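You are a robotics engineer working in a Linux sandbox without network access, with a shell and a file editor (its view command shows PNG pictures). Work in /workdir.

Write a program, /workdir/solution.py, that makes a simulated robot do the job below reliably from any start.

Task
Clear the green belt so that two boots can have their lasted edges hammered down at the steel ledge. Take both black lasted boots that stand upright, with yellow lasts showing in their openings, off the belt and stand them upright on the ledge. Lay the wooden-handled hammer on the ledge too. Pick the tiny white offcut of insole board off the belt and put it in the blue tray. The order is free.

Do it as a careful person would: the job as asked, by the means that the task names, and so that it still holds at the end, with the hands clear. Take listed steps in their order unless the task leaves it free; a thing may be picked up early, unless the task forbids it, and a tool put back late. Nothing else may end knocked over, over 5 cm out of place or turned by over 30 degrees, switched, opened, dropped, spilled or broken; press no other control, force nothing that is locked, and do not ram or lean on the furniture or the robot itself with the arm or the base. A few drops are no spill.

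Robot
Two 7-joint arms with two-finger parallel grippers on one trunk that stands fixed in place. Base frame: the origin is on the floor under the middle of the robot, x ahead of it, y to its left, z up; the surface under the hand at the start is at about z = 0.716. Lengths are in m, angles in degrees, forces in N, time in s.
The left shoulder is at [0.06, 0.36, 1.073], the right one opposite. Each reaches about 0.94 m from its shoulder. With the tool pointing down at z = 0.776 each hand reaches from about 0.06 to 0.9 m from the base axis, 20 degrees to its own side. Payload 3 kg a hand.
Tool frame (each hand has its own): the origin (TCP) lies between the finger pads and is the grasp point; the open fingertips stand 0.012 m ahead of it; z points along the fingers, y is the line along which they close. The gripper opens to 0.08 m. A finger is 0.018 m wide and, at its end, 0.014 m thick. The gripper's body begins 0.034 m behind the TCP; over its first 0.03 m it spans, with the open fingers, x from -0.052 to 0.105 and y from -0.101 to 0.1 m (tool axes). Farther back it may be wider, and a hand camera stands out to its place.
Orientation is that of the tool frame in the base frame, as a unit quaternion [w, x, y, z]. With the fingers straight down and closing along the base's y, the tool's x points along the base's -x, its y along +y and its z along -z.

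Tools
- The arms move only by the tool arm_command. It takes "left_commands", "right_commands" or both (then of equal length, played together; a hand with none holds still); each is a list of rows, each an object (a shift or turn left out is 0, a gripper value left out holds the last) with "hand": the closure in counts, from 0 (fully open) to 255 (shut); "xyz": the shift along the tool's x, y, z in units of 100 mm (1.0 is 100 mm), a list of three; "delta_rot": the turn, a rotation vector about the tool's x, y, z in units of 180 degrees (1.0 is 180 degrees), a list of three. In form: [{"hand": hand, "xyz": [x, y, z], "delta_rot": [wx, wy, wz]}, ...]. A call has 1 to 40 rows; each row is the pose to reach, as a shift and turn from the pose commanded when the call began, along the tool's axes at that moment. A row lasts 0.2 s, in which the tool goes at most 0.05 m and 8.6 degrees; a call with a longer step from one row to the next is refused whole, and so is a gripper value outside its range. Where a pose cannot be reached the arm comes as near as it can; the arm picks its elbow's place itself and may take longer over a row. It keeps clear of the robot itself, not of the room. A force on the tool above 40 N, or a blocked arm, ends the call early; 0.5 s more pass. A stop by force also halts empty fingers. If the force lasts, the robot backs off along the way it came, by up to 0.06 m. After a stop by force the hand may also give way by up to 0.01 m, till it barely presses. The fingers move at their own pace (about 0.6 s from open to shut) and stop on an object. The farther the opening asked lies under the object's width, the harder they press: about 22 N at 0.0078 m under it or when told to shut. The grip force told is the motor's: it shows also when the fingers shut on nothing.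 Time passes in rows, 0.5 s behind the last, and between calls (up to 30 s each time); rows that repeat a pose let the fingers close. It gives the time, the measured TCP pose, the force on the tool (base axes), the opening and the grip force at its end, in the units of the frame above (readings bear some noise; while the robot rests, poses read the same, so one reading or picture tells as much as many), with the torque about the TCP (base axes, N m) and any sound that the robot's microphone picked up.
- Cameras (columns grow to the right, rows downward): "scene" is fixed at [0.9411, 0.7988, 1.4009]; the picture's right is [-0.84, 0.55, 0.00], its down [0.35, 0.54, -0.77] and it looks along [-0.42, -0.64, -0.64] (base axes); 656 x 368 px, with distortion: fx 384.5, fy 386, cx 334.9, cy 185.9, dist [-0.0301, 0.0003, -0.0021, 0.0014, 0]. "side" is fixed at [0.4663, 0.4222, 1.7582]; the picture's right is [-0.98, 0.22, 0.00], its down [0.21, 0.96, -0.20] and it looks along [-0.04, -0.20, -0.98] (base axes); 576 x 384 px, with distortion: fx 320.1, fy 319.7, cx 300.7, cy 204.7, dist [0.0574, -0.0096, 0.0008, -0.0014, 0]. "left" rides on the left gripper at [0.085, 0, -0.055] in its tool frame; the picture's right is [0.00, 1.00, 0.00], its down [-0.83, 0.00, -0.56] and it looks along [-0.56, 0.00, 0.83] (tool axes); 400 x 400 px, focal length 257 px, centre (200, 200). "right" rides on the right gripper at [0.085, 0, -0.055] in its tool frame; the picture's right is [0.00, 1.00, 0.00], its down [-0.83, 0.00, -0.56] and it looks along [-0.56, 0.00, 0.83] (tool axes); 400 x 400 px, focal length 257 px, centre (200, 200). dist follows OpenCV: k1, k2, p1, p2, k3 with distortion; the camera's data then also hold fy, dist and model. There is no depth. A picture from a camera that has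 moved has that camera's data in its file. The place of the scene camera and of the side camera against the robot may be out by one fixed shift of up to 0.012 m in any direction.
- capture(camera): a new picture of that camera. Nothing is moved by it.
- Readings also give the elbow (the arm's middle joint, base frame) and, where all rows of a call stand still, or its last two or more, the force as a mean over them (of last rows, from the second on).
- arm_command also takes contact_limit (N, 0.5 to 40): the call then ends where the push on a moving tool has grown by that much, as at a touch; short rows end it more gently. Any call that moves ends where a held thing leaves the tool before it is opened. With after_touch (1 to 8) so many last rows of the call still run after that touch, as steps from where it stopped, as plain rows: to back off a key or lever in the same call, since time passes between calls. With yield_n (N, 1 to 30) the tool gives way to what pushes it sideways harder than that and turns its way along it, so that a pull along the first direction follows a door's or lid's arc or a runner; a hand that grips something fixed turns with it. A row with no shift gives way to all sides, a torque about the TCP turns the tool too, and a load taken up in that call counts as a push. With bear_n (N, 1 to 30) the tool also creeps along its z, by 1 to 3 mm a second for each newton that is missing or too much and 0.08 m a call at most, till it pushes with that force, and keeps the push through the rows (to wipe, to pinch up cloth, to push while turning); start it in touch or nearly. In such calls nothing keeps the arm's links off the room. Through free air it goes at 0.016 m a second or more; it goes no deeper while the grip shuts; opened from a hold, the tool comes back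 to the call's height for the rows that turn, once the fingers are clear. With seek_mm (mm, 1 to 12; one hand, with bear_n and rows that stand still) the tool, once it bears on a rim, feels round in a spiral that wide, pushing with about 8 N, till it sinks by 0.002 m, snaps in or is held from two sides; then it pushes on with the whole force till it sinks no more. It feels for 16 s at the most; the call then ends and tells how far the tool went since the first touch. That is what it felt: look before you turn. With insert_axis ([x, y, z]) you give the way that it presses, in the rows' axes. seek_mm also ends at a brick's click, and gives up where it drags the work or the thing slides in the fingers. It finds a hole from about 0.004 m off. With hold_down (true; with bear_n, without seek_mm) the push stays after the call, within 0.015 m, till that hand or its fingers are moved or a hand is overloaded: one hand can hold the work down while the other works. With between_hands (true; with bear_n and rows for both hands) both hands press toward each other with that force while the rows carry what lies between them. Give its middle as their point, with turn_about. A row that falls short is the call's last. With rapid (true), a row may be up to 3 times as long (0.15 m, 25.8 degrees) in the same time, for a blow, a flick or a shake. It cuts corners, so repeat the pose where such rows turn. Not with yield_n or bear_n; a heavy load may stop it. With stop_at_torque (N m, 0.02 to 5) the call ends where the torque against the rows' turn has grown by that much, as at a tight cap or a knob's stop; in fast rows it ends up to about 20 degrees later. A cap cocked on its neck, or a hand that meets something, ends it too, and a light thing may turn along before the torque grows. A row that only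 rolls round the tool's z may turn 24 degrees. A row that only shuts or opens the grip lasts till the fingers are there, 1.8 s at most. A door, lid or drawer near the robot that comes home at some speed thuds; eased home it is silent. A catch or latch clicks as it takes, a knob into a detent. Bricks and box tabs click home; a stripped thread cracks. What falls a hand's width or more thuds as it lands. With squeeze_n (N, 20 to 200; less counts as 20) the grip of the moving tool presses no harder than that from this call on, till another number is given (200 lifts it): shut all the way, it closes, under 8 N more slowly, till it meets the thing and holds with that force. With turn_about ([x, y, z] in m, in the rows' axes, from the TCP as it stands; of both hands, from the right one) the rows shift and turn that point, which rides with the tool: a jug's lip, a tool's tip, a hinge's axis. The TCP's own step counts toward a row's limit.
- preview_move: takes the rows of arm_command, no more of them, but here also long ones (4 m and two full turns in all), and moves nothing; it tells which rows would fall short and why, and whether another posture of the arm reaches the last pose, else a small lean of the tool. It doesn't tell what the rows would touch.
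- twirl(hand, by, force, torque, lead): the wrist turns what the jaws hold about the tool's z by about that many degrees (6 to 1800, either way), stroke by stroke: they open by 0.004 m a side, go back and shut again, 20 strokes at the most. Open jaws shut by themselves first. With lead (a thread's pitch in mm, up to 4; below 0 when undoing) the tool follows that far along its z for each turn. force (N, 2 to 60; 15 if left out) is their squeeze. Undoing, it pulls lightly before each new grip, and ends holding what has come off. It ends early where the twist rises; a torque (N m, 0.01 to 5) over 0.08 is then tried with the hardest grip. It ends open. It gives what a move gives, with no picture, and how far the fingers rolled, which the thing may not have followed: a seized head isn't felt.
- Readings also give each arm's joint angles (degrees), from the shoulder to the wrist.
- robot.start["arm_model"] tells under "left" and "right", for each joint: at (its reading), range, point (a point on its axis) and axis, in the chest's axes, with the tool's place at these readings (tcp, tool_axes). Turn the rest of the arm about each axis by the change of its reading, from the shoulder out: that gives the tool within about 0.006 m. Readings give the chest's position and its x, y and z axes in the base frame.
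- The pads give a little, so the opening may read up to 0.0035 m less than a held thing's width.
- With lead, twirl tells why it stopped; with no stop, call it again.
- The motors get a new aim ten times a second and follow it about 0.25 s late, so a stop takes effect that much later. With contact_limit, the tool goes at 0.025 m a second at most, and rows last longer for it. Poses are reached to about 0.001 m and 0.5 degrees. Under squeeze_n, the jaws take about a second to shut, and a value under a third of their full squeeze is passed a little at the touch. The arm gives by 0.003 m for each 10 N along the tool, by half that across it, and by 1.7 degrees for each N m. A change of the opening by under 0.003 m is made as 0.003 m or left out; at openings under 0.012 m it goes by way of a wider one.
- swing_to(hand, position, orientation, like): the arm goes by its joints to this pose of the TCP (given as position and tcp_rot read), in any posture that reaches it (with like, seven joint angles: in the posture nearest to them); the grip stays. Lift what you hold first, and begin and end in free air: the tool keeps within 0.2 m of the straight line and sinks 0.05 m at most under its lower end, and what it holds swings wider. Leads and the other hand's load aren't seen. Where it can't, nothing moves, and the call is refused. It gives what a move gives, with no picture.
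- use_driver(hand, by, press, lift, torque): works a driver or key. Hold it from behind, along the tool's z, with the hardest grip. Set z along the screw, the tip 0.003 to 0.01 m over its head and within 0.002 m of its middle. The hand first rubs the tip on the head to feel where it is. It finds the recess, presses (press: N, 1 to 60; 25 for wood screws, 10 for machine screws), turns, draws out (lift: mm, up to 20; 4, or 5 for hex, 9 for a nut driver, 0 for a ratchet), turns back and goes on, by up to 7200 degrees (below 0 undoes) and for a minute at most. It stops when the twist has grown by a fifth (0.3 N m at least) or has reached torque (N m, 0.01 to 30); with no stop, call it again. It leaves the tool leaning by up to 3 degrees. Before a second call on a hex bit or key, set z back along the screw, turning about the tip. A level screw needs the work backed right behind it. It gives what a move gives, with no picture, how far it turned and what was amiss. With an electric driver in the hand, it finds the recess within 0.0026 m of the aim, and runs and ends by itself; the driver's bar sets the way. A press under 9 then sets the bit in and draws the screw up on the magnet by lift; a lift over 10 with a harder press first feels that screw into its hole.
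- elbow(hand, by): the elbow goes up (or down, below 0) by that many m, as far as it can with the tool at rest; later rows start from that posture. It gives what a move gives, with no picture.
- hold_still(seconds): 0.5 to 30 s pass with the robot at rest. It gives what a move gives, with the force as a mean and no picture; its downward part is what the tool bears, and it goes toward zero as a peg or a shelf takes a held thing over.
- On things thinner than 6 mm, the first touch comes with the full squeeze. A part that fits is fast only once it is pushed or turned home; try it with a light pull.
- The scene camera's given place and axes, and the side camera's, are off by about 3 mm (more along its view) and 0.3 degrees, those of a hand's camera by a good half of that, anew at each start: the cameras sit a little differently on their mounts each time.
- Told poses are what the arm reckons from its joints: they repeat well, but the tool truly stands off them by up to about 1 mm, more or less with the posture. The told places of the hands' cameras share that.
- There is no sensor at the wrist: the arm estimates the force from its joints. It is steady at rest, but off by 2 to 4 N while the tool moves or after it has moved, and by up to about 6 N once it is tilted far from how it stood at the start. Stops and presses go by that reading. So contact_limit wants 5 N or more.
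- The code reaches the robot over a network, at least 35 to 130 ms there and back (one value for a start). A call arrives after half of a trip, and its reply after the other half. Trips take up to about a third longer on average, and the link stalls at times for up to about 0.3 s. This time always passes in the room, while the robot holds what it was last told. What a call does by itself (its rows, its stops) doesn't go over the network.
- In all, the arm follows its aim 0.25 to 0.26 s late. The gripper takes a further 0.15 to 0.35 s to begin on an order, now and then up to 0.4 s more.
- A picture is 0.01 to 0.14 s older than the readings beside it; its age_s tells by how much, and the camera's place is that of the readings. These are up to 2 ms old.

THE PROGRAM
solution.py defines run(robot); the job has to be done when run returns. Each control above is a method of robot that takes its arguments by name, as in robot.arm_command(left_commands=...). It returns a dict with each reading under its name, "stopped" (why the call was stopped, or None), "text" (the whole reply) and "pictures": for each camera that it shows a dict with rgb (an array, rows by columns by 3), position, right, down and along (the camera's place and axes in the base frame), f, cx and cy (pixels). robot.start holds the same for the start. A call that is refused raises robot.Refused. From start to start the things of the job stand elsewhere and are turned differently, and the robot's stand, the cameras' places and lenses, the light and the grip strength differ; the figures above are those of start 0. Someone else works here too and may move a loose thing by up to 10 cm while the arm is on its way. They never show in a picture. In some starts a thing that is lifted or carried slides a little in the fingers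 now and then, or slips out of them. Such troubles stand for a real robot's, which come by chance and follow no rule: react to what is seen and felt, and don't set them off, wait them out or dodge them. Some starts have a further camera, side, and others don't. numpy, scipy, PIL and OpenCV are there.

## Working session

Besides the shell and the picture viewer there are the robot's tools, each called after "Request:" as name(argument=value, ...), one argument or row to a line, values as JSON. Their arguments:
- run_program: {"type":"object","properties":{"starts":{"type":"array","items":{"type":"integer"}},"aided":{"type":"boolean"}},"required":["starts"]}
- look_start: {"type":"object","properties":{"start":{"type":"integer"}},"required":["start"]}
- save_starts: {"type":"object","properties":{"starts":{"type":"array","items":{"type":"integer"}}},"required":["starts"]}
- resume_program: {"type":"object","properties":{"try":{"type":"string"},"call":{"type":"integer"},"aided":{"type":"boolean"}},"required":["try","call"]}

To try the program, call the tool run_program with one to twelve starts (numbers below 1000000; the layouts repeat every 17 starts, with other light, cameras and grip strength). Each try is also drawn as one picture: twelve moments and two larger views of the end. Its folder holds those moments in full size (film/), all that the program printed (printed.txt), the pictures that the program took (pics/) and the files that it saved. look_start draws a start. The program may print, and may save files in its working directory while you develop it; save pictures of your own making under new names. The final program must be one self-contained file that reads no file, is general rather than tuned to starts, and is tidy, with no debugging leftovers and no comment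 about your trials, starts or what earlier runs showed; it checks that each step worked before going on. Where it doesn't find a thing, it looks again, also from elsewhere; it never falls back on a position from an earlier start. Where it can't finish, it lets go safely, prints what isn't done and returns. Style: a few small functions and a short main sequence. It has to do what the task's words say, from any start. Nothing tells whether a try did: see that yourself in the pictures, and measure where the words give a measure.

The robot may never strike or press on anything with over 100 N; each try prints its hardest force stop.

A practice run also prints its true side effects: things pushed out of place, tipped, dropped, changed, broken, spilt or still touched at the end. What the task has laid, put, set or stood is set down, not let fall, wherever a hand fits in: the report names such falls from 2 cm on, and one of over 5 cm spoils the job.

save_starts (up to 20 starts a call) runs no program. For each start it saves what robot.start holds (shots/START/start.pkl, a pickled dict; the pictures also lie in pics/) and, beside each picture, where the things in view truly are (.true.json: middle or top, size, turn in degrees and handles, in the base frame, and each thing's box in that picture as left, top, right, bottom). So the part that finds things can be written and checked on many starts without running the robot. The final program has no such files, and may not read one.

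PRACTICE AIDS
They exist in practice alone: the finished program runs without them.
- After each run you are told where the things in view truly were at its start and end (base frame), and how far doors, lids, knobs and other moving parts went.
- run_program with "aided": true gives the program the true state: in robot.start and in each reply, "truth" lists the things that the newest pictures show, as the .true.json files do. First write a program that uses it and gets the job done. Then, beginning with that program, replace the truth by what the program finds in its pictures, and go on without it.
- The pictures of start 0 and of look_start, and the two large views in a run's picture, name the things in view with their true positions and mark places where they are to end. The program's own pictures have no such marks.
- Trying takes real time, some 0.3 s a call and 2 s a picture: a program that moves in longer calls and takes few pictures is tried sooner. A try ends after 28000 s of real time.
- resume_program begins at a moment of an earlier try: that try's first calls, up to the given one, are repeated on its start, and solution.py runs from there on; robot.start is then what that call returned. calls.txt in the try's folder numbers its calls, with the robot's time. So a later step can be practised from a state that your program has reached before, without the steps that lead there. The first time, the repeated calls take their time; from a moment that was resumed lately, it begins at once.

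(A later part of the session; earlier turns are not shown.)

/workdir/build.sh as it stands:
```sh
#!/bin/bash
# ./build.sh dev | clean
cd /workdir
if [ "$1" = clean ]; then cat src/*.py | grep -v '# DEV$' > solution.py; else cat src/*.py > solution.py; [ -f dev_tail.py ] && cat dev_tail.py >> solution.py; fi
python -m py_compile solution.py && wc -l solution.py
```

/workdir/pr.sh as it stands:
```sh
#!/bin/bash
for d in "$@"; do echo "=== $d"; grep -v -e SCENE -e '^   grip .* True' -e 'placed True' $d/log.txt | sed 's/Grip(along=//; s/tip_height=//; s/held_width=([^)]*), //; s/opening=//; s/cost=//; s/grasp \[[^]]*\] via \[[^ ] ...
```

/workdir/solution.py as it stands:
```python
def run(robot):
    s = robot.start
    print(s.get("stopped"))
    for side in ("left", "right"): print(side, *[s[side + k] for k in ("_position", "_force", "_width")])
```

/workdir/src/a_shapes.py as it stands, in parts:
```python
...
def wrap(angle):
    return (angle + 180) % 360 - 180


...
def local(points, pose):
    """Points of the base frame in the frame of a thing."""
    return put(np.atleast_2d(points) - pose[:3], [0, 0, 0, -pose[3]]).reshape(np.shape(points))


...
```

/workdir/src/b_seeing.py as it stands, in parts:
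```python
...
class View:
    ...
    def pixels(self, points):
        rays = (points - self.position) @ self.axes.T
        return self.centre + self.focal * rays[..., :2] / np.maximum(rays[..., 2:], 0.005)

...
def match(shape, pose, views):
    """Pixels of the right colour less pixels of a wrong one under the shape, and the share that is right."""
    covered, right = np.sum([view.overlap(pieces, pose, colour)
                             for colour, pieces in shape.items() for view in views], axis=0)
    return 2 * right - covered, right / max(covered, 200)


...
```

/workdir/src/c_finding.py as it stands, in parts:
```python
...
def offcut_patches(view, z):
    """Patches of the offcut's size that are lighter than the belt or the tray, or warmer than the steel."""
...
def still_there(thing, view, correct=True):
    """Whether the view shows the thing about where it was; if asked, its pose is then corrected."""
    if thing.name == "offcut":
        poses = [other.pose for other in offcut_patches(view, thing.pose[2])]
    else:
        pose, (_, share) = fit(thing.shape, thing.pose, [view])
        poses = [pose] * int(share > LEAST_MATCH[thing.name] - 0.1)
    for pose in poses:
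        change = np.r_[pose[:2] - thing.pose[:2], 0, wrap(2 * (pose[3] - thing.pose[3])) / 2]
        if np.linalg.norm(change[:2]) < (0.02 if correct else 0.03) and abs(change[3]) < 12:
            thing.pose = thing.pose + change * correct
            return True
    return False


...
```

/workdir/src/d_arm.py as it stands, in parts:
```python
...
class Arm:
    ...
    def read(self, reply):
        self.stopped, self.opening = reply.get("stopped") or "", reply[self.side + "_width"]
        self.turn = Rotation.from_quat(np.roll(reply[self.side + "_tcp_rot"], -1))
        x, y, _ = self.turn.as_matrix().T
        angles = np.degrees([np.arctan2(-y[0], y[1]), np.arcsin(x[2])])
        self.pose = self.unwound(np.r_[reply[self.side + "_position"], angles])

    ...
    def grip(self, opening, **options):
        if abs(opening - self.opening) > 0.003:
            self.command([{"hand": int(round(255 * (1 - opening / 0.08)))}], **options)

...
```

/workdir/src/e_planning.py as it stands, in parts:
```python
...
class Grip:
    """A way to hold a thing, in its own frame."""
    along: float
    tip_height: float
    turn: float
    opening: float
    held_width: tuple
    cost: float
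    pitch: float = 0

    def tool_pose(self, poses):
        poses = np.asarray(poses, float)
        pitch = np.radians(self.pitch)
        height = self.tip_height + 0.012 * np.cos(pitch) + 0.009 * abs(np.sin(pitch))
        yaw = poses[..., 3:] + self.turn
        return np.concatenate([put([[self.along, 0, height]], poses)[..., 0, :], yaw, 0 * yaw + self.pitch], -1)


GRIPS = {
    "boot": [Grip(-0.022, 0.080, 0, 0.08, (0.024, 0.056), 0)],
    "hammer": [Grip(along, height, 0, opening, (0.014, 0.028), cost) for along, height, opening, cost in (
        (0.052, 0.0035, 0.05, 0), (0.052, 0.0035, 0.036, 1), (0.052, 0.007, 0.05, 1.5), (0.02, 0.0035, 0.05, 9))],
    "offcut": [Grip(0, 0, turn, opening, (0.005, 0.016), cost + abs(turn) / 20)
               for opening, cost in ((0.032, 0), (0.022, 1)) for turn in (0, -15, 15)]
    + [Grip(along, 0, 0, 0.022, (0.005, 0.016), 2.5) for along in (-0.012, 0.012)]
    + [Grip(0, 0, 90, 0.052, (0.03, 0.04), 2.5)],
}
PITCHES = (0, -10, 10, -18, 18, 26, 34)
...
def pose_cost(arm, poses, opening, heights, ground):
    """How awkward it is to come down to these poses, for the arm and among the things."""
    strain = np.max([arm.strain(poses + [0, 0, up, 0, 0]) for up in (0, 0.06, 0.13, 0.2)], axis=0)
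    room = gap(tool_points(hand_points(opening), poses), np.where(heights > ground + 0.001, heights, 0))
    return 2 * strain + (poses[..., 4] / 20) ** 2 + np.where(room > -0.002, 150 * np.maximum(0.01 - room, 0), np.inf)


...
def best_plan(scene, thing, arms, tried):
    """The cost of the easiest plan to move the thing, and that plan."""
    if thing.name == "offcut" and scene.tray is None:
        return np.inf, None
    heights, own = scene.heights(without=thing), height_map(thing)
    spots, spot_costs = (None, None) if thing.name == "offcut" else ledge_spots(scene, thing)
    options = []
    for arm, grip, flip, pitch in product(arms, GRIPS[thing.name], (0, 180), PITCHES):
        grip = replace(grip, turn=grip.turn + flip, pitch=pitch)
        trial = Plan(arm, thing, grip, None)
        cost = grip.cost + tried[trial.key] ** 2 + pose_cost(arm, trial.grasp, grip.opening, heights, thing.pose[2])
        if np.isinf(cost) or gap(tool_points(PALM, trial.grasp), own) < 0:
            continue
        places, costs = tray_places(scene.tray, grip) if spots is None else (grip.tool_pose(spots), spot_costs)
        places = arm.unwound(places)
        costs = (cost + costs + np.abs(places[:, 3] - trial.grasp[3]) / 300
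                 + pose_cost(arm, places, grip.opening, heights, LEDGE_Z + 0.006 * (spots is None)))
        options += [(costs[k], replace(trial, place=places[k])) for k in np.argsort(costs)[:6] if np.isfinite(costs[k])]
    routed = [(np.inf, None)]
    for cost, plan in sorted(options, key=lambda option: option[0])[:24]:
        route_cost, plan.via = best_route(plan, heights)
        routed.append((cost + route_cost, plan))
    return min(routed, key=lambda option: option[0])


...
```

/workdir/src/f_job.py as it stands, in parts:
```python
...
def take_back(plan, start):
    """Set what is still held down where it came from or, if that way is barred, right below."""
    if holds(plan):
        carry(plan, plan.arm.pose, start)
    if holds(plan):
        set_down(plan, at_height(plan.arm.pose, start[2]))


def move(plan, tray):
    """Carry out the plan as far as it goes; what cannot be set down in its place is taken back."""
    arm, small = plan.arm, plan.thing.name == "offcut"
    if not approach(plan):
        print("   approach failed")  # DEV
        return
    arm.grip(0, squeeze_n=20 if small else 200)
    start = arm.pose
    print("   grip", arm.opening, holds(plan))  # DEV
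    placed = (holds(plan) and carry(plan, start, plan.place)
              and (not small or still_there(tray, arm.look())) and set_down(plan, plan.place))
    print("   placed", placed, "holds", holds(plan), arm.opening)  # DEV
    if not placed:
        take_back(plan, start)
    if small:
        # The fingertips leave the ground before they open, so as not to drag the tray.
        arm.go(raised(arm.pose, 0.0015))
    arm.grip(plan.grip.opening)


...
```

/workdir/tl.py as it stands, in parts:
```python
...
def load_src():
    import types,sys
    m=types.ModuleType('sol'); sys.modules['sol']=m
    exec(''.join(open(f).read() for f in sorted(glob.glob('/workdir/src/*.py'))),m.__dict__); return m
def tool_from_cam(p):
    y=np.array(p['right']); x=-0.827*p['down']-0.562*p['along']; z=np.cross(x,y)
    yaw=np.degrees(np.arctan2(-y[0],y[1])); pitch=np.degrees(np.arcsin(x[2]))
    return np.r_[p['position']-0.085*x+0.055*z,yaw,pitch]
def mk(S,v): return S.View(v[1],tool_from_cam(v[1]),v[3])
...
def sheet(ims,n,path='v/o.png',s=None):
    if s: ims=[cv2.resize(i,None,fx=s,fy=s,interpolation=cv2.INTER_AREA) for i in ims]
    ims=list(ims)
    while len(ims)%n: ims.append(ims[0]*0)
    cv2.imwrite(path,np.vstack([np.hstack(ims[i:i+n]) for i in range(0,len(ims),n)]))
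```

Request:
resume_program(
  try="runs/021_start107",
  call=165,
  aided=true,
)

```text
start 107: the program ran to its end; ended at 304 s after 0 calls; force stops 1, the hardest at 40 N; side effects: none; picture: runs/029_start107/film.png
truly, at the start (base frame, m): insole offcut middle [0.498, 0.081, 0.717], turned -76.0 degrees; scrap tray middle [0.339, 0.166, 0.739], turned 122.0 degrees; shoe hammer middle [0.729, -0.097, 0.729], turned 123.0 degrees; steel ledge top [0.357, 0.15, 0.72], turned 0.0 degrees; lasted boot middle [0.577, 0.28, 0.779], turned -169.0 degrees; lasted boot middle [0.632, 0.47, 0.779], turned 29.0 degrees; line lamp switch middle [0.067, 0.536, 1.2], turned to 12.0 degrees (shut -12.0, open 12.0); lasting pincers middle [0.304, -0.086, 0.728], turned -97.0 degrees
truly, at the end (base frame, m): insole offcut middle [0.504, 0.083, 0.717], turned -66.0 degrees; scrap tray middle [0.339, 0.166, 0.739], turned 122.0 degrees; shoe hammer middle [0.385, -0.062, 0.733], turned -90.0 degrees; steel ledge top [0.357, 0.15, 0.72], turned 0.0 degrees; lasted boot middle [0.361, 0.425, 0.783], turned -128.0 degrees; lasted boot middle [0.393, 0.656, 0.783], turned 91.0 degrees; lasting pincers middle [0.304, -0.086, 0.728], turned -97.0 degrees; green pincer handle middle [0.28, -0.076, 0.728], turned to 12.9 degrees (shut 0.0, open 32.0)
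truly, parts that move: line lamp switch turns from -12 (shut) to 12 (open) degrees: 12 at the start, 12 to 12 on the way, 12 at the end; green pincer handle turns from 0 (shut) to 32 (open) degrees: 12.9 at the start, 12.9 to 12.9 on the way, 12.9 at the end; outer ball margin of the first open boot turns from 0 (shut) to 125 (open) degrees: 72 at the start, 72 to 72 on the way, 72 at the end; outer heel margin of the first open boot turns from 0 (shut) to 125 (open) degrees: 72 at the start, 72 to 72 on the way, 72 at the end
None
left [0.5001, 0.5803, 1.1003] [1.1, 0.1, 0.4] 0.08
right [0.5044, 0.0812, 0.7324] [-0.1, -0.3, -0.3] 0.0325
```

Request:
resume_program(
  try="runs/021_start107",
  call=142,
  aided=true,
)

```text
start 107: the program ran to its end; ended at 255 s after 0 calls; force stops 1, the hardest at 40 N; side effects: none; picture: runs/030_start107/film.png
truly, at the start (base frame, m): insole offcut middle [0.498, 0.081, 0.717], turned -76.0 degrees; scrap tray middle [0.339, 0.166, 0.739], turned 122.0 degrees; shoe hammer middle [0.729, -0.097, 0.729], turned 123.0 degrees; steel ledge top [0.357, 0.15, 0.72], turned 0.0 degrees; lasted boot middle [0.577, 0.28, 0.779], turned -169.0 degrees; lasted boot middle [0.632, 0.47, 0.779], turned 29.0 degrees; line lamp switch middle [0.067, 0.536, 1.2], turned to 12.0 degrees (shut -12.0, open 12.0); lasting pincers middle [0.304, -0.086, 0.728], turned -97.0 degrees
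truly, at the end (base frame, m): insole offcut middle [0.504, 0.083, 0.717], turned -66.0 degrees; scrap tray middle [0.339, 0.166, 0.739], turned 122.0 degrees; shoe hammer middle [0.385, -0.062, 0.733], turned -90.0 degrees; steel ledge top [0.357, 0.15, 0.72], turned 0.0 degrees; lasted boot middle [0.361, 0.425, 0.783], turned -128.0 degrees; lasted boot middle [0.393, 0.656, 0.783], turned 91.0 degrees; lasting pincers middle [0.304, -0.086, 0.728], turned -97.0 degrees; green pincer handle middle [0.28, -0.076, 0.728], turned to 12.9 degrees (shut 0.0, open 32.0); outer ball margin of the first open boot middle [0.297, -0.403, 0.799], turned to 72.0 degrees (shut 0.0, open 125.0); half-lasted boot middle [0.38, -0.381, 0.755], turned -89.0 degrees; outer heel margin of the first open boot middle [0.296, -0.33, 0.79], turned to 72.0 degrees (shut 0.0, open 125.0)
truly, parts that move: line lamp switch turns from -12 (shut) to 12 (open) degrees: 12 at the start, 12 to 12 on the way, 12 at the end; green pincer handle turns from 0 (shut) to 32 (open) degrees: 12.9 at the start, 12.9 to 12.9 on the way, 12.9 at the end; outer ball margin of the first open boot turns from 0 (shut) to 125 (open) degrees: 72 at the start, 72 to 72 on the way, 72 at the end; outer heel margin of the first open boot turns from 0 (shut) to 125 (open) degrees: 72 at the start, 72 to 72 on the way, 72 at the end
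None
left [0.4981, 0.0807, 0.7328] [0.2, 0.4, -0.3] 0.0319
right [0.5, -0.4201, 1.1003] [0.8, 0.6, -0.5] 0.08
```

Request:
resume_program(
  try="runs/021_start107",
  call=141,
  aided=true,
)

```text
start 107: the program ran to its end; ended at 254 s after 0 calls; force stops 1, the hardest at 40 N; side effects: none; picture: runs/031_start107/film.png
truly, at the start (base frame, m): insole offcut middle [0.498, 0.081, 0.717], turned -76.0 degrees; scrap tray middle [0.339, 0.166, 0.739], turned 122.0 degrees; shoe hammer middle [0.729, -0.097, 0.729], turned 123.0 degrees; steel ledge top [0.357, 0.15, 0.72], turned 0.0 degrees; lasted boot middle [0.577, 0.28, 0.779], turned -169.0 degrees; lasted boot middle [0.632, 0.47, 0.779], turned 29.0 degrees; line lamp switch middle [0.067, 0.536, 1.2], turned to 12.0 degrees (shut -12.0, open 12.0); lasting pincers middle [0.304, -0.086, 0.728], turned -97.0 degrees
truly, at the end (base frame, m): insole offcut middle [0.504, 0.083, 0.717], turned -66.0 degrees; scrap tray middle [0.339, 0.166, 0.739], turned 122.0 degrees; shoe hammer middle [0.385, -0.062, 0.733], turned -90.0 degrees; steel ledge top [0.357, 0.15, 0.72], turned 0.0 degrees; lasted boot middle [0.361, 0.425, 0.783], turned -128.0 degrees; lasted boot middle [0.393, 0.656, 0.783], turned 91.0 degrees; lasting pincers middle [0.304, -0.086, 0.728], turned -97.0 degrees; green pincer handle middle [0.28, -0.076, 0.728], turned to 12.9 degrees (shut 0.0, open 32.0); outer ball margin of the first open boot middle [0.297, -0.403, 0.799], turned to 72.0 degrees (shut 0.0, open 125.0); half-lasted boot middle [0.38, -0.381, 0.755], turned -89.0 degrees; outer heel margin of the first open boot middle [0.296, -0.33, 0.79], turned to 72.0 degrees (shut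 0.0, open 125.0)
truly, parts that move: line lamp switch turns from -12 (shut) to 12 (open) degrees: 12 at the start, 12 to 12 on the way, 12 at the end; green pincer handle turns from 0 (shut) to 32 (open) degrees: 12.9 at the start, 12.9 to 12.9 on the way, 12.9 at the end; outer ball margin of the first open boot turns from 0 (shut) to 125 (open) degrees: 72 at the start, 72 to 72 on the way, 72 at the end; outer heel margin of the first open boot turns from 0 (shut) to 125 (open) degrees: 72 at the start, 72 to 72 on the way, 72 at the end
stopped in row 1 (left hand): the force on the tool passed its limit at 40 N (the readings are from after the stop); the commanded pose is now the measured one
left [0.4982, 0.0807, 0.7327] [0.4, 0.3, -0.2] 0.0
right [0.5002, -0.4202, 1.1001] [0.8, 0.6, -0.6] 0.08
```

```bash
cd /workdir && python - <<'E'
import glob,re,collections
C=collections.defaultdict(list)
for f in sorted(glob.glob('runs/0[12]*/log.txt')):
    L=open(f).read().split('PLAN')
    for b in L[1:]:
        if "'offcut'" not in b.split('\n')[0]: continue
        m=re.search(r'along=(\S+),.*turn=(-?\d+), opening=(\S+),.*pitch=(-?\d+)',b)
        g=re.search(r'grip (\S+) (\w+)',b); t=re.search(r'touch \[\s*\S+\s+\S+\s+(\S+)',b)
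        if m and g: C[(float(m[1]),int(m[2])%180,m[3],int(m[4]))].append((f[5:8],g[2][0],t and t[1]))
for k,v in sorted(C.items()): print(k,len(v),'missed:',[x for x in v if x[1]=='F'], 'touch max',max(float(x[2] or 0) for x in v))
E
```

```text
(0.0, 0, '0.022', 0) 1 missed: [] touch max 0.0003
(0.0, 0, '0.032', -10) 1 missed: [] touch max -0.0004
(0.0, 0, '0.032', 0) 18 missed: [] touch max 0.0015
(0.0, 0, '0.032', 10) 9 missed: [] touch max 0.002
(0.0, 0, '0.032', 18) 1 missed: [] touch max 0.0004
(0.0, 165, '0.022', 0) 3 missed: [] touch max 0.0002
```

```bash
cd /workdir && python - <<'E'
def sub(f,a,b):
    s=open(f).read(); assert s.count(a)==1,(f,a); open(f,'w').write(s.replace(a,b))
sub('src/e_planning.py','''    cost: float
    pitch: float = 0
''','''    cost: float
    pitch_cost: float = 0
    pitch: float = 0
''')
sub('src/e_planning.py','''    "offcut": [Grip(0, 0, turn, opening, (0.005, 0.016), cost + abs(turn) / 20)
               for opening, cost in ((0.032, 0), (0.022, 1)) for turn in (0, -15, 15)]
    + [Grip(along, 0, 0, 0.022, (0.005, 0.016), 2.5) for along in (-0.012, 0.012)]
    + [Grip(0, 0, 90, 0.052, (0.03, 0.04), 2.5)],
''','''    # Pitched fingertips touch the ground with one edge only, so they should meet the offcut squarely in its middle.
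    "offcut": [Grip(0, 0, turn, opening, (0.005, 0.016), cost + abs(turn) / 20, 0.4 if turn else 0.03)
               for opening, cost in ((0.032, 0), (0.022, 1)) for turn in (0, -15, 15)]
    + [Grip(along, 0, 0, 0.022, (0.005, 0.016), 2.5, 0.4) for along in (-0.012, 0.012)]
    + [Grip(0, 0, 90, 0.052, (0.03, 0.04), 2.5, 0.4)],
''')
sub('src/e_planning.py','''        cost = grip.cost + tried[trial.key] ** 2 + pose_cost(arm, trial.grasp, grip.opening, heights, thing.pose[2])
''','''        cost = (grip.cost + grip.pitch_cost * abs(pitch) + tried[trial.key] ** 2
                + pose_cost(arm, trial.grasp, grip.opening, heights, thing.pose[2]))
''')
sub('src/f_job.py','''    if not placed:
        take_back(plan, start)
    if small:
''','''    if not placed:
        take_back(plan, start)
    elif small:
''')
E
./build.sh dev; cat >> solution.py <<'E'
GRIPS["hammer"] = GRIPS["hammer"][-1:]
_O = GRIPS["offcut"]
_r2 = run
def run(robot):
    k = round(robot.start["left_position"][0], 3)
    t = [t for t in robot.start["truth"] if t["name"] == "steel ledge"][0]["top"][0]
    GRIPS["offcut"] = _O[-1:] if t > 0.38 else _O[-3:-1]
    _r2(robot)
E
```

```text
855 solution.py
```

Request:
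run_program(
  starts=[6,3],
  aided=true,
)

```text
start 6: the program ran to its end; ended at 245 s after 136 calls; force stops 0; side effects: none; picture: runs/032_start6/film.png
truly, at the start (base frame, m): insole offcut middle [0.619, 0.09, 0.717], turned -118.0 degrees; scrap tray middle [0.371, 0.203, 0.739], turned 101.0 degrees; shoe hammer middle [0.719, -0.008, 0.729], turned 85.0 degrees; steel ledge top [0.407, 0.15, 0.72], turned 0.0 degrees; lasted boot middle [0.704, 0.235, 0.779], turned -45.0 degrees; lasted boot middle [0.598, 0.477, 0.779], turned 54.0 degrees; lasting pincers middle [0.354, -0.086, 0.728], turned -97.0 degrees; green pincer handle middle [0.33, -0.076, 0.728], turned to 12.9 degrees (shut 0.0, open 32.0); line lamp switch middle [0.117, 0.536, 1.2], turned to 12.0 degrees (shut -12.0, open 12.0); mobile phone middle [0.41, 0.83, 0.724], turned 100.0 degrees
truly, at the end (base frame, m): insole offcut middle [0.367, 0.201, 0.727], turned -120.0 degrees; scrap tray middle [0.371, 0.203, 0.739], turned 101.0 degrees; shoe hammer middle [0.448, -0.006, 0.733], turned 100.0 degrees; steel ledge top [0.407, 0.15, 0.72], turned 0.0 degrees; lasted boot middle [0.408, 0.456, 0.783], turned -49.0 degrees; lasted boot middle [0.433, 0.661, 0.783], turned 80.0 degrees; outer ball margin of the first open boot middle [0.347, -0.403, 0.799], turned to 72.0 degrees (shut 0.0, open 125.0); outer heel margin of the first open boot middle [0.346, -0.33, 0.79], turned to 72.0 degrees (shut 0.0, open 125.0); half-lasted boot middle [0.43, -0.381, 0.755], turned -89.0 degrees; line lamp switch middle [0.117, 0.536, 1.2], turned to 12.0 degrees (shut -12.0, open 12.0)
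truly, parts that move: green pincer handle turns from 0 (shut) to 32 (open) degrees: 12.9 at the start, 12.9 to 12.9 on the way, 12.9 at the end; line lamp switch turns from -12 (shut) to 12 (open) degrees: 12 at the start, 12 to 12 on the way, 12 at the end; outer heel margin of the first open boot turns from 0 (shut) to 125 (open) degrees: 72 at the start, 72 to 72 on the way, 72 at the end; outer ball margin of the first open boot turns from 0 (shut) to 125 (open) degrees: 72 at the start, 72 to 72 on the way, 72 at the end; inner heel margin of the first open boot turns from 0 (shut) to 125 (open) degrees: 72 at the start, 72 to 72 on the way, 72 at the end
      ~ boot [0.704, 0.235, 0.779] -45.0 0
      ~ boot [0.598, 0.477, 0.779] 54.0 0
['Done.'] t 245.1 elbow y max 0.4291 j4 max 161.5

start 3: the program ran to its end; ended at 492 s after 286 calls; force stops 0; side effects: none; picture: runs/032_start3/film.png
truly, at the start (base frame, m): insole offcut middle [0.73, 0.104, 0.717], turned 48.0 degrees; scrap tray middle [0.33, 0.176, 0.739], turned -46.0 degrees; shoe hammer middle [0.631, -0.036, 0.729], turned 28.0 degrees; steel ledge top [0.357, 0.15, 0.72], turned 0.0 degrees; lasted boot middle [0.579, 0.218, 0.779], turned -25.0 degrees; lasted boot middle [0.57, 0.436, 0.779], turned 34.0 degrees; lasting pincers middle [0.304, -0.086, 0.728], turned -97.0 degrees; green pincer handle middle [0.28, -0.076, 0.728], turned to 12.9 degrees (shut 0.0, open 32.0); outer heel margin of the first open boot middle [0.296, -0.33, 0.79], turned to 72.0 degrees (shut 0.0, open 125.0); half-lasted boot middle [0.38, -0.381, 0.755], turned -89.0 degrees; outer ball margin of the first open boot middle [0.297, -0.403, 0.799], turned to 72.0 degrees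 (shut 0.0, open 125.0)
truly, at the end (base frame, m): insole offcut middle [0.349, 0.161, 0.726], turned 20.0 degrees; scrap tray middle [0.33, 0.176, 0.739], turned -46.0 degrees; shoe hammer middle [0.393, -0.089, 0.733], turned -90.0 degrees; steel ledge top [0.357, 0.15, 0.72], turned 0.0 degrees; lasted boot middle [0.397, 0.396, 0.783], turned -92.0 degrees; lasted boot middle [0.391, 0.657, 0.783], turned 91.0 degrees; outer ball margin of the first open boot middle [0.297, -0.403, 0.799], turned to 72.0 degrees (shut 0.0, open 125.0); half-lasted boot middle [0.38, -0.381, 0.755], turned -89.0 degrees; outer heel margin of the first open boot middle [0.296, -0.33, 0.79], turned to 72.0 degrees (shut 0.0, open 125.0)
truly, parts that move: green pincer handle turns from 0 (shut) to 32 (open) degrees: 12.9 at the start, 12.9 to 12.9 on the way, 12.9 at the end; outer heel margin of the first open boot turns from 0 (shut) to 125 (open) degrees: 72 at the start, 72 to 72 on the way, 72 at the end; outer ball margin of the first open boot turns from 0 (shut) to 125 (open) degrees: 72 at the start, 72 to 72 on the way, 72 at the end
      ~ boot [0.579, 0.218, 0.779] -25.0 0
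      ~ boot [0.57, 0.436, 0.779] 34.0 0
['Done.'] t 492.3 elbow y max 0.4259 j4 max 163.7
```

```bash
cd /workdir && ./pr.sh runs/032_* | grep -v boot
```

```text
=== runs/032_start3
 set [-0.0007 -0. 0.0001 -0.0072 0.1466]
 approach failed
 .. short left [ 0.597 0.265 0.851 -30.583 -9.901] [ 0.597 0.265 0.851 -30.523 -9.944] stopped in row 6 (left hand): the held thing left the tool; 
 placed False holds False 0.031
 .. short left [ 0.532 0.316 0.851 -52.617 -0.001] [ 0.4 0.422 0.85 -90. 0. ] stopped in row 6 (left hand): the held thing left the tool; 
 placed False holds False 0.0
 set [-0.0003 -0. -0.0006 0.1091 -0.0589]
PLAN 14.5 ('hammer', 'left', 0.02, 0.0035, turn=0, 0.05, 9, pitch_cost=0, pitch=0)) [ 0.639 -0.041 0.716 26.997] via z[0.766 26.997 0. ] place [ 0.381 -0.156 0.735 -100. 0. ]
 approach failed
PLAN 14.8 ('hammer', 'left', 0.02, 0.0035, turn=0, 0.05, 9, pitch_cost=0, pitch=0)) [ 0.638 -0.042 0.716 27.175] via z[0.766 27.175 0. ] place [ 0.381 -0.156 0.735 -100. 0. ]
 approach failed
PLAN 14.8 ('hammer', 'left', 0.02, 0.0035, turn=0, 0.05, 9, pitch_cost=0, pitch=10)) [ 0.64 -0.041 0.716 26.938] via z[0.767 26.938 10. ] place [ 0.381 -0.156 0.737 -100. 10. ]
 approach failed
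PLAN 14.5 ('hammer', 'right', 0.02, 0.0035, turn=180, 0.05, 9, pitch_cost=0, pitch=0)) [ 0.64 -0.041 0.716 26.781] via z[0.766 206.781 0. ] place [ 0.384 -0.108 0.735 90. 0. ]
 set [ 0.0002 0.0004 0.0042 -0.1619 0.243 ]
 ~ shoe hammer [0.393, -0.089, 0.733] -90.0 3
PLAN 6.3 ('offcut', 'left', 0.012, 0, turn=180, 0.022, 2.5, pitch_cost=0.4, pitch=0)) [ 0.731 0.103 0.716 47.72 ] via z[0.781 -132.28 0. ] place [ 0.359 0.165 0.737 -160. 0. ]
 ~ insole offcut [0.348, 0.162, 0.771] 20.0 3
 set [ 0.0004 -0.0002 0.0007 -0.0768 -0.0595]
 ~ insole offcut [0.349, 0.161, 0.726] 20.0 1
Done.
=== runs/032_start6
 set [-0.0003 0.0005 0.0004 -0.1393 -0.1471]
 set [ 0.0001 -0.0001 0.0005 -0.132 0.0677]
PLAN 12.2 ('hammer', 'right', 0.02, 0.0035, turn=0, 0.05, 9, pitch_cost=0, pitch=-10)) [ 0.727 -0.01 0.716 83.884] via z[0.767 83.884 -10. ] place [ 0.453 0.02 0.737 100. -10. ]
 set [ 0.0003 -0.0001 0.0009 0.0352 -0.197 ]
 ~ shoe hammer [0.448, -0.006, 0.733] 100.0 3
PLAN 5.2 ('offcut', 'right', 0, 0, turn=90, 0.052, 2.5, pitch_cost=0.4, pitch=0)) [ 0.62 0.087 0.716 61.589] via z[0.781 151.589 0. ] place [ 0.369 0.2 0.737 150. 0. ]
 ~ insole offcut [0.366, 0.2, 0.771] -120.0 1
 set [ 0.0001 0.0001 -0.0001 -0.2689 0.0209]
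 ~ insole offcut [0.367, 0.201, 0.727] -120.0 1
Done.
```

```bash
cd /workdir && cat tl.py | head -40; cat t_c2.py
```

```text
import glob,pickle,numpy as np,cv2
from scipy.spatial.transform import Rotation as Rot
def load_src():
    import types,sys
    m=types.ModuleType('sol'); sys.modules['sol']=m
    exec(''.join(open(f).read() for f in sorted(glob.glob('/workdir/src/*.py'))),m.__dict__); return m
def tool_from_cam(p):
    y=np.array(p['right']); x=-0.827*p['down']-0.562*p['along']; z=np.cross(x,y)
    yaw=np.degrees(np.arctan2(-y[0],y[1])); pitch=np.degrees(np.arcsin(x[2]))
    return np.r_[p['position']-0.085*x+0.055*z,yaw,pitch]
def mk(S,v): return S.View(v[1],tool_from_cam(v[1]),v[3])
def paint(V):
    o=np.full(V.image.shape,128,np.uint8)
    for k,c in [('belt',(0,110,0)),('leather',(0,0,0)),('yellow',(0,255,255)),('brown',(0,100,255)),('blue',(255,60,0))]: o[V.masks[k]]=c
    o[~V.open]=o[~V.open]//2+np.array([127,0,127],np.uint8); return o
def sheet(ims,n,path='v/o.png',s=None):
    if s: ims=[cv2.resize(i,None,fx=s,fy=s,interpolation=cv2.INTER_AREA) for i in ims]
    ims=list(ims)
    while len(ims)%n: ims.append(ims[0]*0)
    cv2.imwrite(path,np.vstack([np.hstack(ims[i:i+n]) for i in range(0,len(ims),n)]))
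from tl import *
from t_all import S,err
import collections
np.set_printoptions(suppress=True,precision=1)
R=collections.defaultdict(list); rng=np.random.default_rng(0)
for f in sorted(glob.glob('runs/01[045]_*/views.pkl')):
    V=pickle.load(open(f,'rb')); k=0
    for i,v in enumerate(V):
        if v[1]['position'][2]>1.08: k=0; continue
        k+=1; tp=tool_from_cam(v[1])
        name='lasted boot' if v[3]>0.07 else 'insole offcut' if 0.02<v[3]<0.034 else 'scrap tray' if v[3]<0.02 else None
        t=[t for t in v[2] if t['name']==name]
        if not t: continue
        t=min(t,key=lambda t:np.linalg.norm(np.array(t['centre'][:2])-tp[:2]))
        if np.linalg.norm(np.array(t['centre'][:2])-tp[:2])>0.04: continue
        w=mk(S,v); p0=np.r_[t['centre'][:2],0.716 if t['centre'][0]>0.48 else 0.72,t['yaw']]
        if name=='insole offcut':
            c=[th.pose for th in S.offcut_patches(w,0.716) if np.linalg.norm(th.pose[:2]-p0[:2])<0.02]
            if not c: print('miss',f,i); continue
            p,share=c[0],1; p[3]=p0[3]+S.wrap(2*(p[3]-p0[3]))/2; side=''
        else:
            p,(sc,share)=S.fit(S.BOOT if 'boot' in name else S.TRAY,p0+np.r_[rng.normal(0,0.003,2),0,0],[w]); side='heel' if abs(S.wrap(tp[3]-t['yaw']))<90 else 'toe'
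        R[name,k,side if 'boot' in name else ''].append(np.r_[S.local(p[:3],p0)[:2]*1000,p[3]-p0[3],100*share])
for k in sorted(R): a=np.array(R[k]); print(k,len(a),'min',a.min(0),'max',a.max(0))
```

```bash
cd /workdir && cat > t_c3.py <<'E'
from tl import *
import sys
S=load_src(); np.set_printoptions(suppress=True,precision=1)
ims=[]
for f in sys.argv[1:]:
    V=pickle.load(open(f+'/views.pkl','rb')); k=0
    for i,v in enumerate(V):
        if v[1]['position'][2]>1.08: k=0; continue
        k+=1; tp=tool_from_cam(v[1])
        t=[t for t in v[2] if t['name']=='shoe hammer']
        if not t or not 0.034<v[3]<0.0515 or np.linalg.norm(np.array(t[0]['centre'][:2])-tp[:2])>0.09: continue
        t=t[0]; w=mk(S,v); best=None
        for sh in S.HAMMERS:
            p0=np.r_[t['centre'][:2],0.716,t['yaw']]; p0[:3]=S.put([[0,0.009*(1 if sh is S.HAMMERS[1] else -1),0]],p0)[0]
            p,(sc,share)=S.fit(sh,p0,[w])
            if best is None or sc>best[0]: best=(sc,share,p,p0,sh)
        sc,share,p,p0,sh=best
        print(f[5:],v[0],k,'z %.3f'%tp[2],'flip' if abs(S.wrap(tp[3]-p[3]))>90 else '    ',np.r_[S.local(p[:3],p0)[:2]*1000,p[3]-p0[3],100*share])
        im=cv2.cvtColor(v[1]['rgb'],cv2.COLOR_RGB2BGR).copy()
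        for pcs in sh.values():
            for pc in pcs: cv2.polylines(im,[cv2.convexHull(w.pixels(S.put(pc,p)).astype(np.int32))],True,(0,0,255))
        ims.append(im)
sheet(ims[:12],4,s=0.8)
E
python t_c3.py runs/032_start3
```

```text
032_start3 left t=254 1 z 0.961      [ 3.   0.5 -1.  91.9]
032_start3 left t=257 2 z 0.788      [ 7.   0.5 -0.4 89.1]
032_start3 left t=263 3 z 0.734      [ 42.1 -18.6  -0.9  94.4]
032_start3 left t=295 1 z 0.961      [ 5.  -0.5 -0.7 91.3]
032_start3 left t=298 2 z 0.789      [ 5.  -0.  -0.6 89.5]
032_start3 left t=304 3 z 0.733      [ 41.1 -18.   -0.1  94.2]
032_start3 left t=335 1 z 0.961      [ 3.   0.5 -0.4 93.4]
032_start3 left t=338 2 z 0.790      [ 5.   0.5 -0.4 89.9]
032_start3 left t=344 3 z 0.734      [ 41.1 -18.1  -0.1  96.2]
032_start3 right t=380 1 z 0.960 flip [-2.  -1.4 -1.1 95. ]
032_start3 right t=383 2 z 0.786 flip [-2.  -1.4 -1.1 90.5]
032_start3 right t=389 3 z 0.731 flip [-2.   1.1 -3.7 83.5]
```

View /workdir/v/o.png

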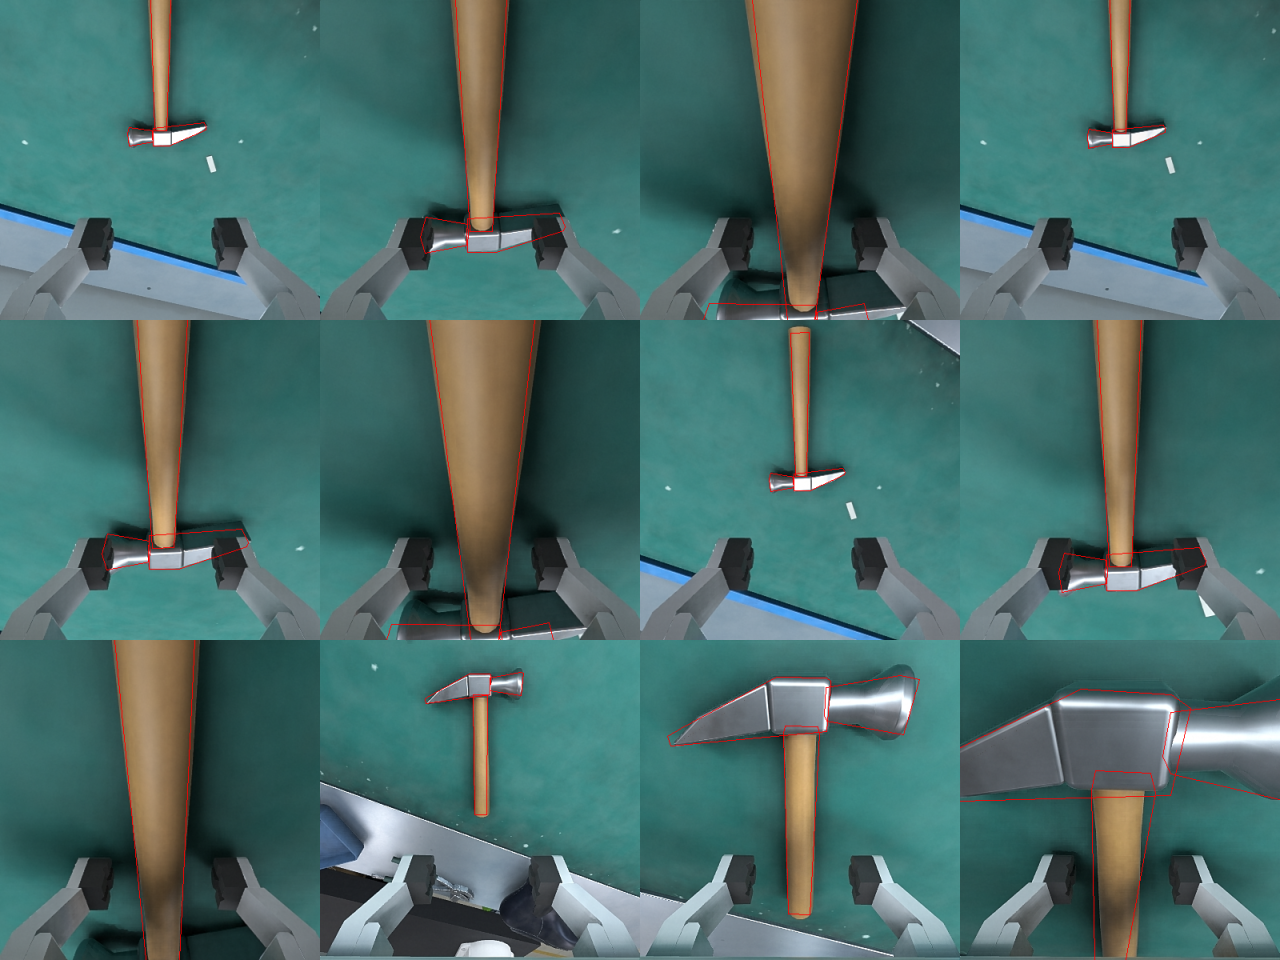

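```bash
cd /workdir && cat > t_c4.py <<'E'
from tl import *
import sys,collections
S=load_src(); np.set_printoptions(suppress=True,precision=1)
R=collections.defaultdict(list)
for f in sorted(glob.glob('runs/01[567]_*/views.pkl')+glob.glob('runs/0[23]*/views.pkl')):
    V=pickle.load(open(f,'rb')); k=0; cur=None
    for i,v in enumerate(V):
        if v[1]['position'][2]>1.08: k=0; cur=None; continue
        k+=1; tp=tool_from_cam(v[1])
        name='lasted boot' if v[3]>0.07 else 'shoe hammer' if 0.034<v[3]<0.0515 else None
        t=[t for t in v[2] if t['name']==name]
        if not t: continue
        t=min(t,key=lambda t:np.linalg.norm(np.array(t['centre'][:2])-tp[:2]))
        if np.linalg.norm(np.array(t['centre'][:2])-tp[:2])>(0.09 if 'ham' in name else 0.04): continue
        w=mk(S,v); p0=np.r_[t['centre'][:2],0.716,t['yaw']]
        if k==1:
            c=[(S.fit(sh,np.r_[S.put([[0,d,0]],p0)[0],p0[3]],[w]),sh) for sh,d in (zip(S.HAMMERS,(-0.009,0.009)) if 'ham' in name else [(S.BOOT,0)])]
            (p,_),sh=max(c,key=lambda c:c[0][1][0]); cur=(p,sh); continue
        if cur is None: continue
        p0,sh=cur; p,(sc,share)=S.fit(sh,p0,[w])
        if k==2 and 'boot' in name: cur=(p,sh)
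        moved=[S.match(sh,np.r_[S.put([[0,d,0]],p0)[0],p0[3]],[w])[1] for d in (-0.015,0.015)]
        R[name,k,'flip' if abs(S.wrap(tp[3]-p[3]))>90 else 'fwd'].append(np.r_[np.linalg.norm(p[:2]-p0[:2])*1000,abs(p[3]-p0[3]),100*share,100*S.match(sh,p0,[w])[1],100*max(moved)])
for k in sorted(R): a=np.array(R[k]); print(k,len(a),'min',a.min(0),'max',a.max(0),'shifts',np.sort(a[:,0])[-6:])
E
python t_c4.py
```

```text
('lasted boot', 2, 'flip') 30 min [ 0.   0.  95.1 61.8 70.1] max [55.1  2.5 98.8 98.7 79.3] shifts [ 3.   3.2  3.4  6.   8.  55.1]
('lasted boot', 2, 'fwd') 29 min [ 1.   0.  93.9 92.6 61.5] max [ 6.   3.1 98.9 98.1 67.7] shifts [4.5 5.  5.1 5.2 5.5 6. ]
('lasted boot', 3, 'flip') 29 min [ 0.5  0.  92.7 91.4 72. ] max [11.   1.1 98.5 98.7 79.7] shifts [ 6.   7.   7.1 10.  11.  11. ]
('lasted boot', 3, 'fwd') 29 min [ 0.   0.  85.  79.5 49.8] max [ 9.4  4.5 98.7 96.7 66.3] shifts [6.4 6.7 7.3 7.7 8.  9.4]
('shoe hammer', 2, 'flip') 19 min [ 0.   0.  83.4 81.7 51.9] max [ 3.   0.9 90.5 90.5 57.9] shifts [2.  2.  2.1 2.2 2.6 3. ]
('shoe hammer', 2, 'fwd') 14 min [ 0.5  0.  84.2 80.1 33.8] max [13.   1.1 89.9 89.6 40.4] shifts [ 9. 10. 10. 10. 11. 13.]
('shoe hammer', 3, 'flip') 19 min [ 2.5  0.2 80.2 59.6 56.7] max [10.1  2.8 85.  82.8 67.1] shifts [ 8.   8.1  9.   9.   9.3 10.1]
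('shoe hammer', 3, 'fwd') 13 min [ 0.   0.  87.2 85.8 30.8] max [42.   1.3 96.1 89.4 42.4] shifts [ 7.1 10.1 19.  39.  39.  42. ]
```

```bash
cd /workdir && python - <<'E'
def sub(f,a,b):
    s=open(f).read(); assert s.count(a)==1,(f,a); open(f,'w').write(s.replace(a,b))
sub('src/c_finding.py','''        poses = [other.pose for other in offcut_patches(view, thing.pose[2])]
    else:
''','''        poses = [other.pose for other in offcut_patches(view, thing.pose[2])]
    elif thing.name == "hammer" and not correct and match(thing.shape, thing.pose, [view])[1] > 0.82:
        poses = [thing.pose]
    else:
''')
E
./build.sh clean; awk 'length>120{print NR": "length}' solution.py; grep -c -i -e 'DEV' -e truth solution.py; cp solution.py v/clean_v2.py; (timeout 400 python t_syn.py 0 0 35 > v/s0.txt 2>&1 & timeout 400 python t_syn.py 1 140 170 > v/s1.txt 2>&1; wait); grep -e LEFT -e layouts -e Error v/s0.txt v/s1.txt
```

```text
810 solution.py
0
v/s0.txt:35 layouts
v/s1.txt:156 LEFT ['offcut'] [('b', 6.1, 0.039), ('b', 7.0, 0.038), ('h', 6.5, 0.03), ('h', 6.3, 0.03), ('h', 6.3, 0.03), ('h', 6.3, 0.03), ('h', 6.3, 0.03), ('h', 4.3, 0.03), ('h', 3.8, 0.03), ('o', 2.7, 0.043)] 17s
```

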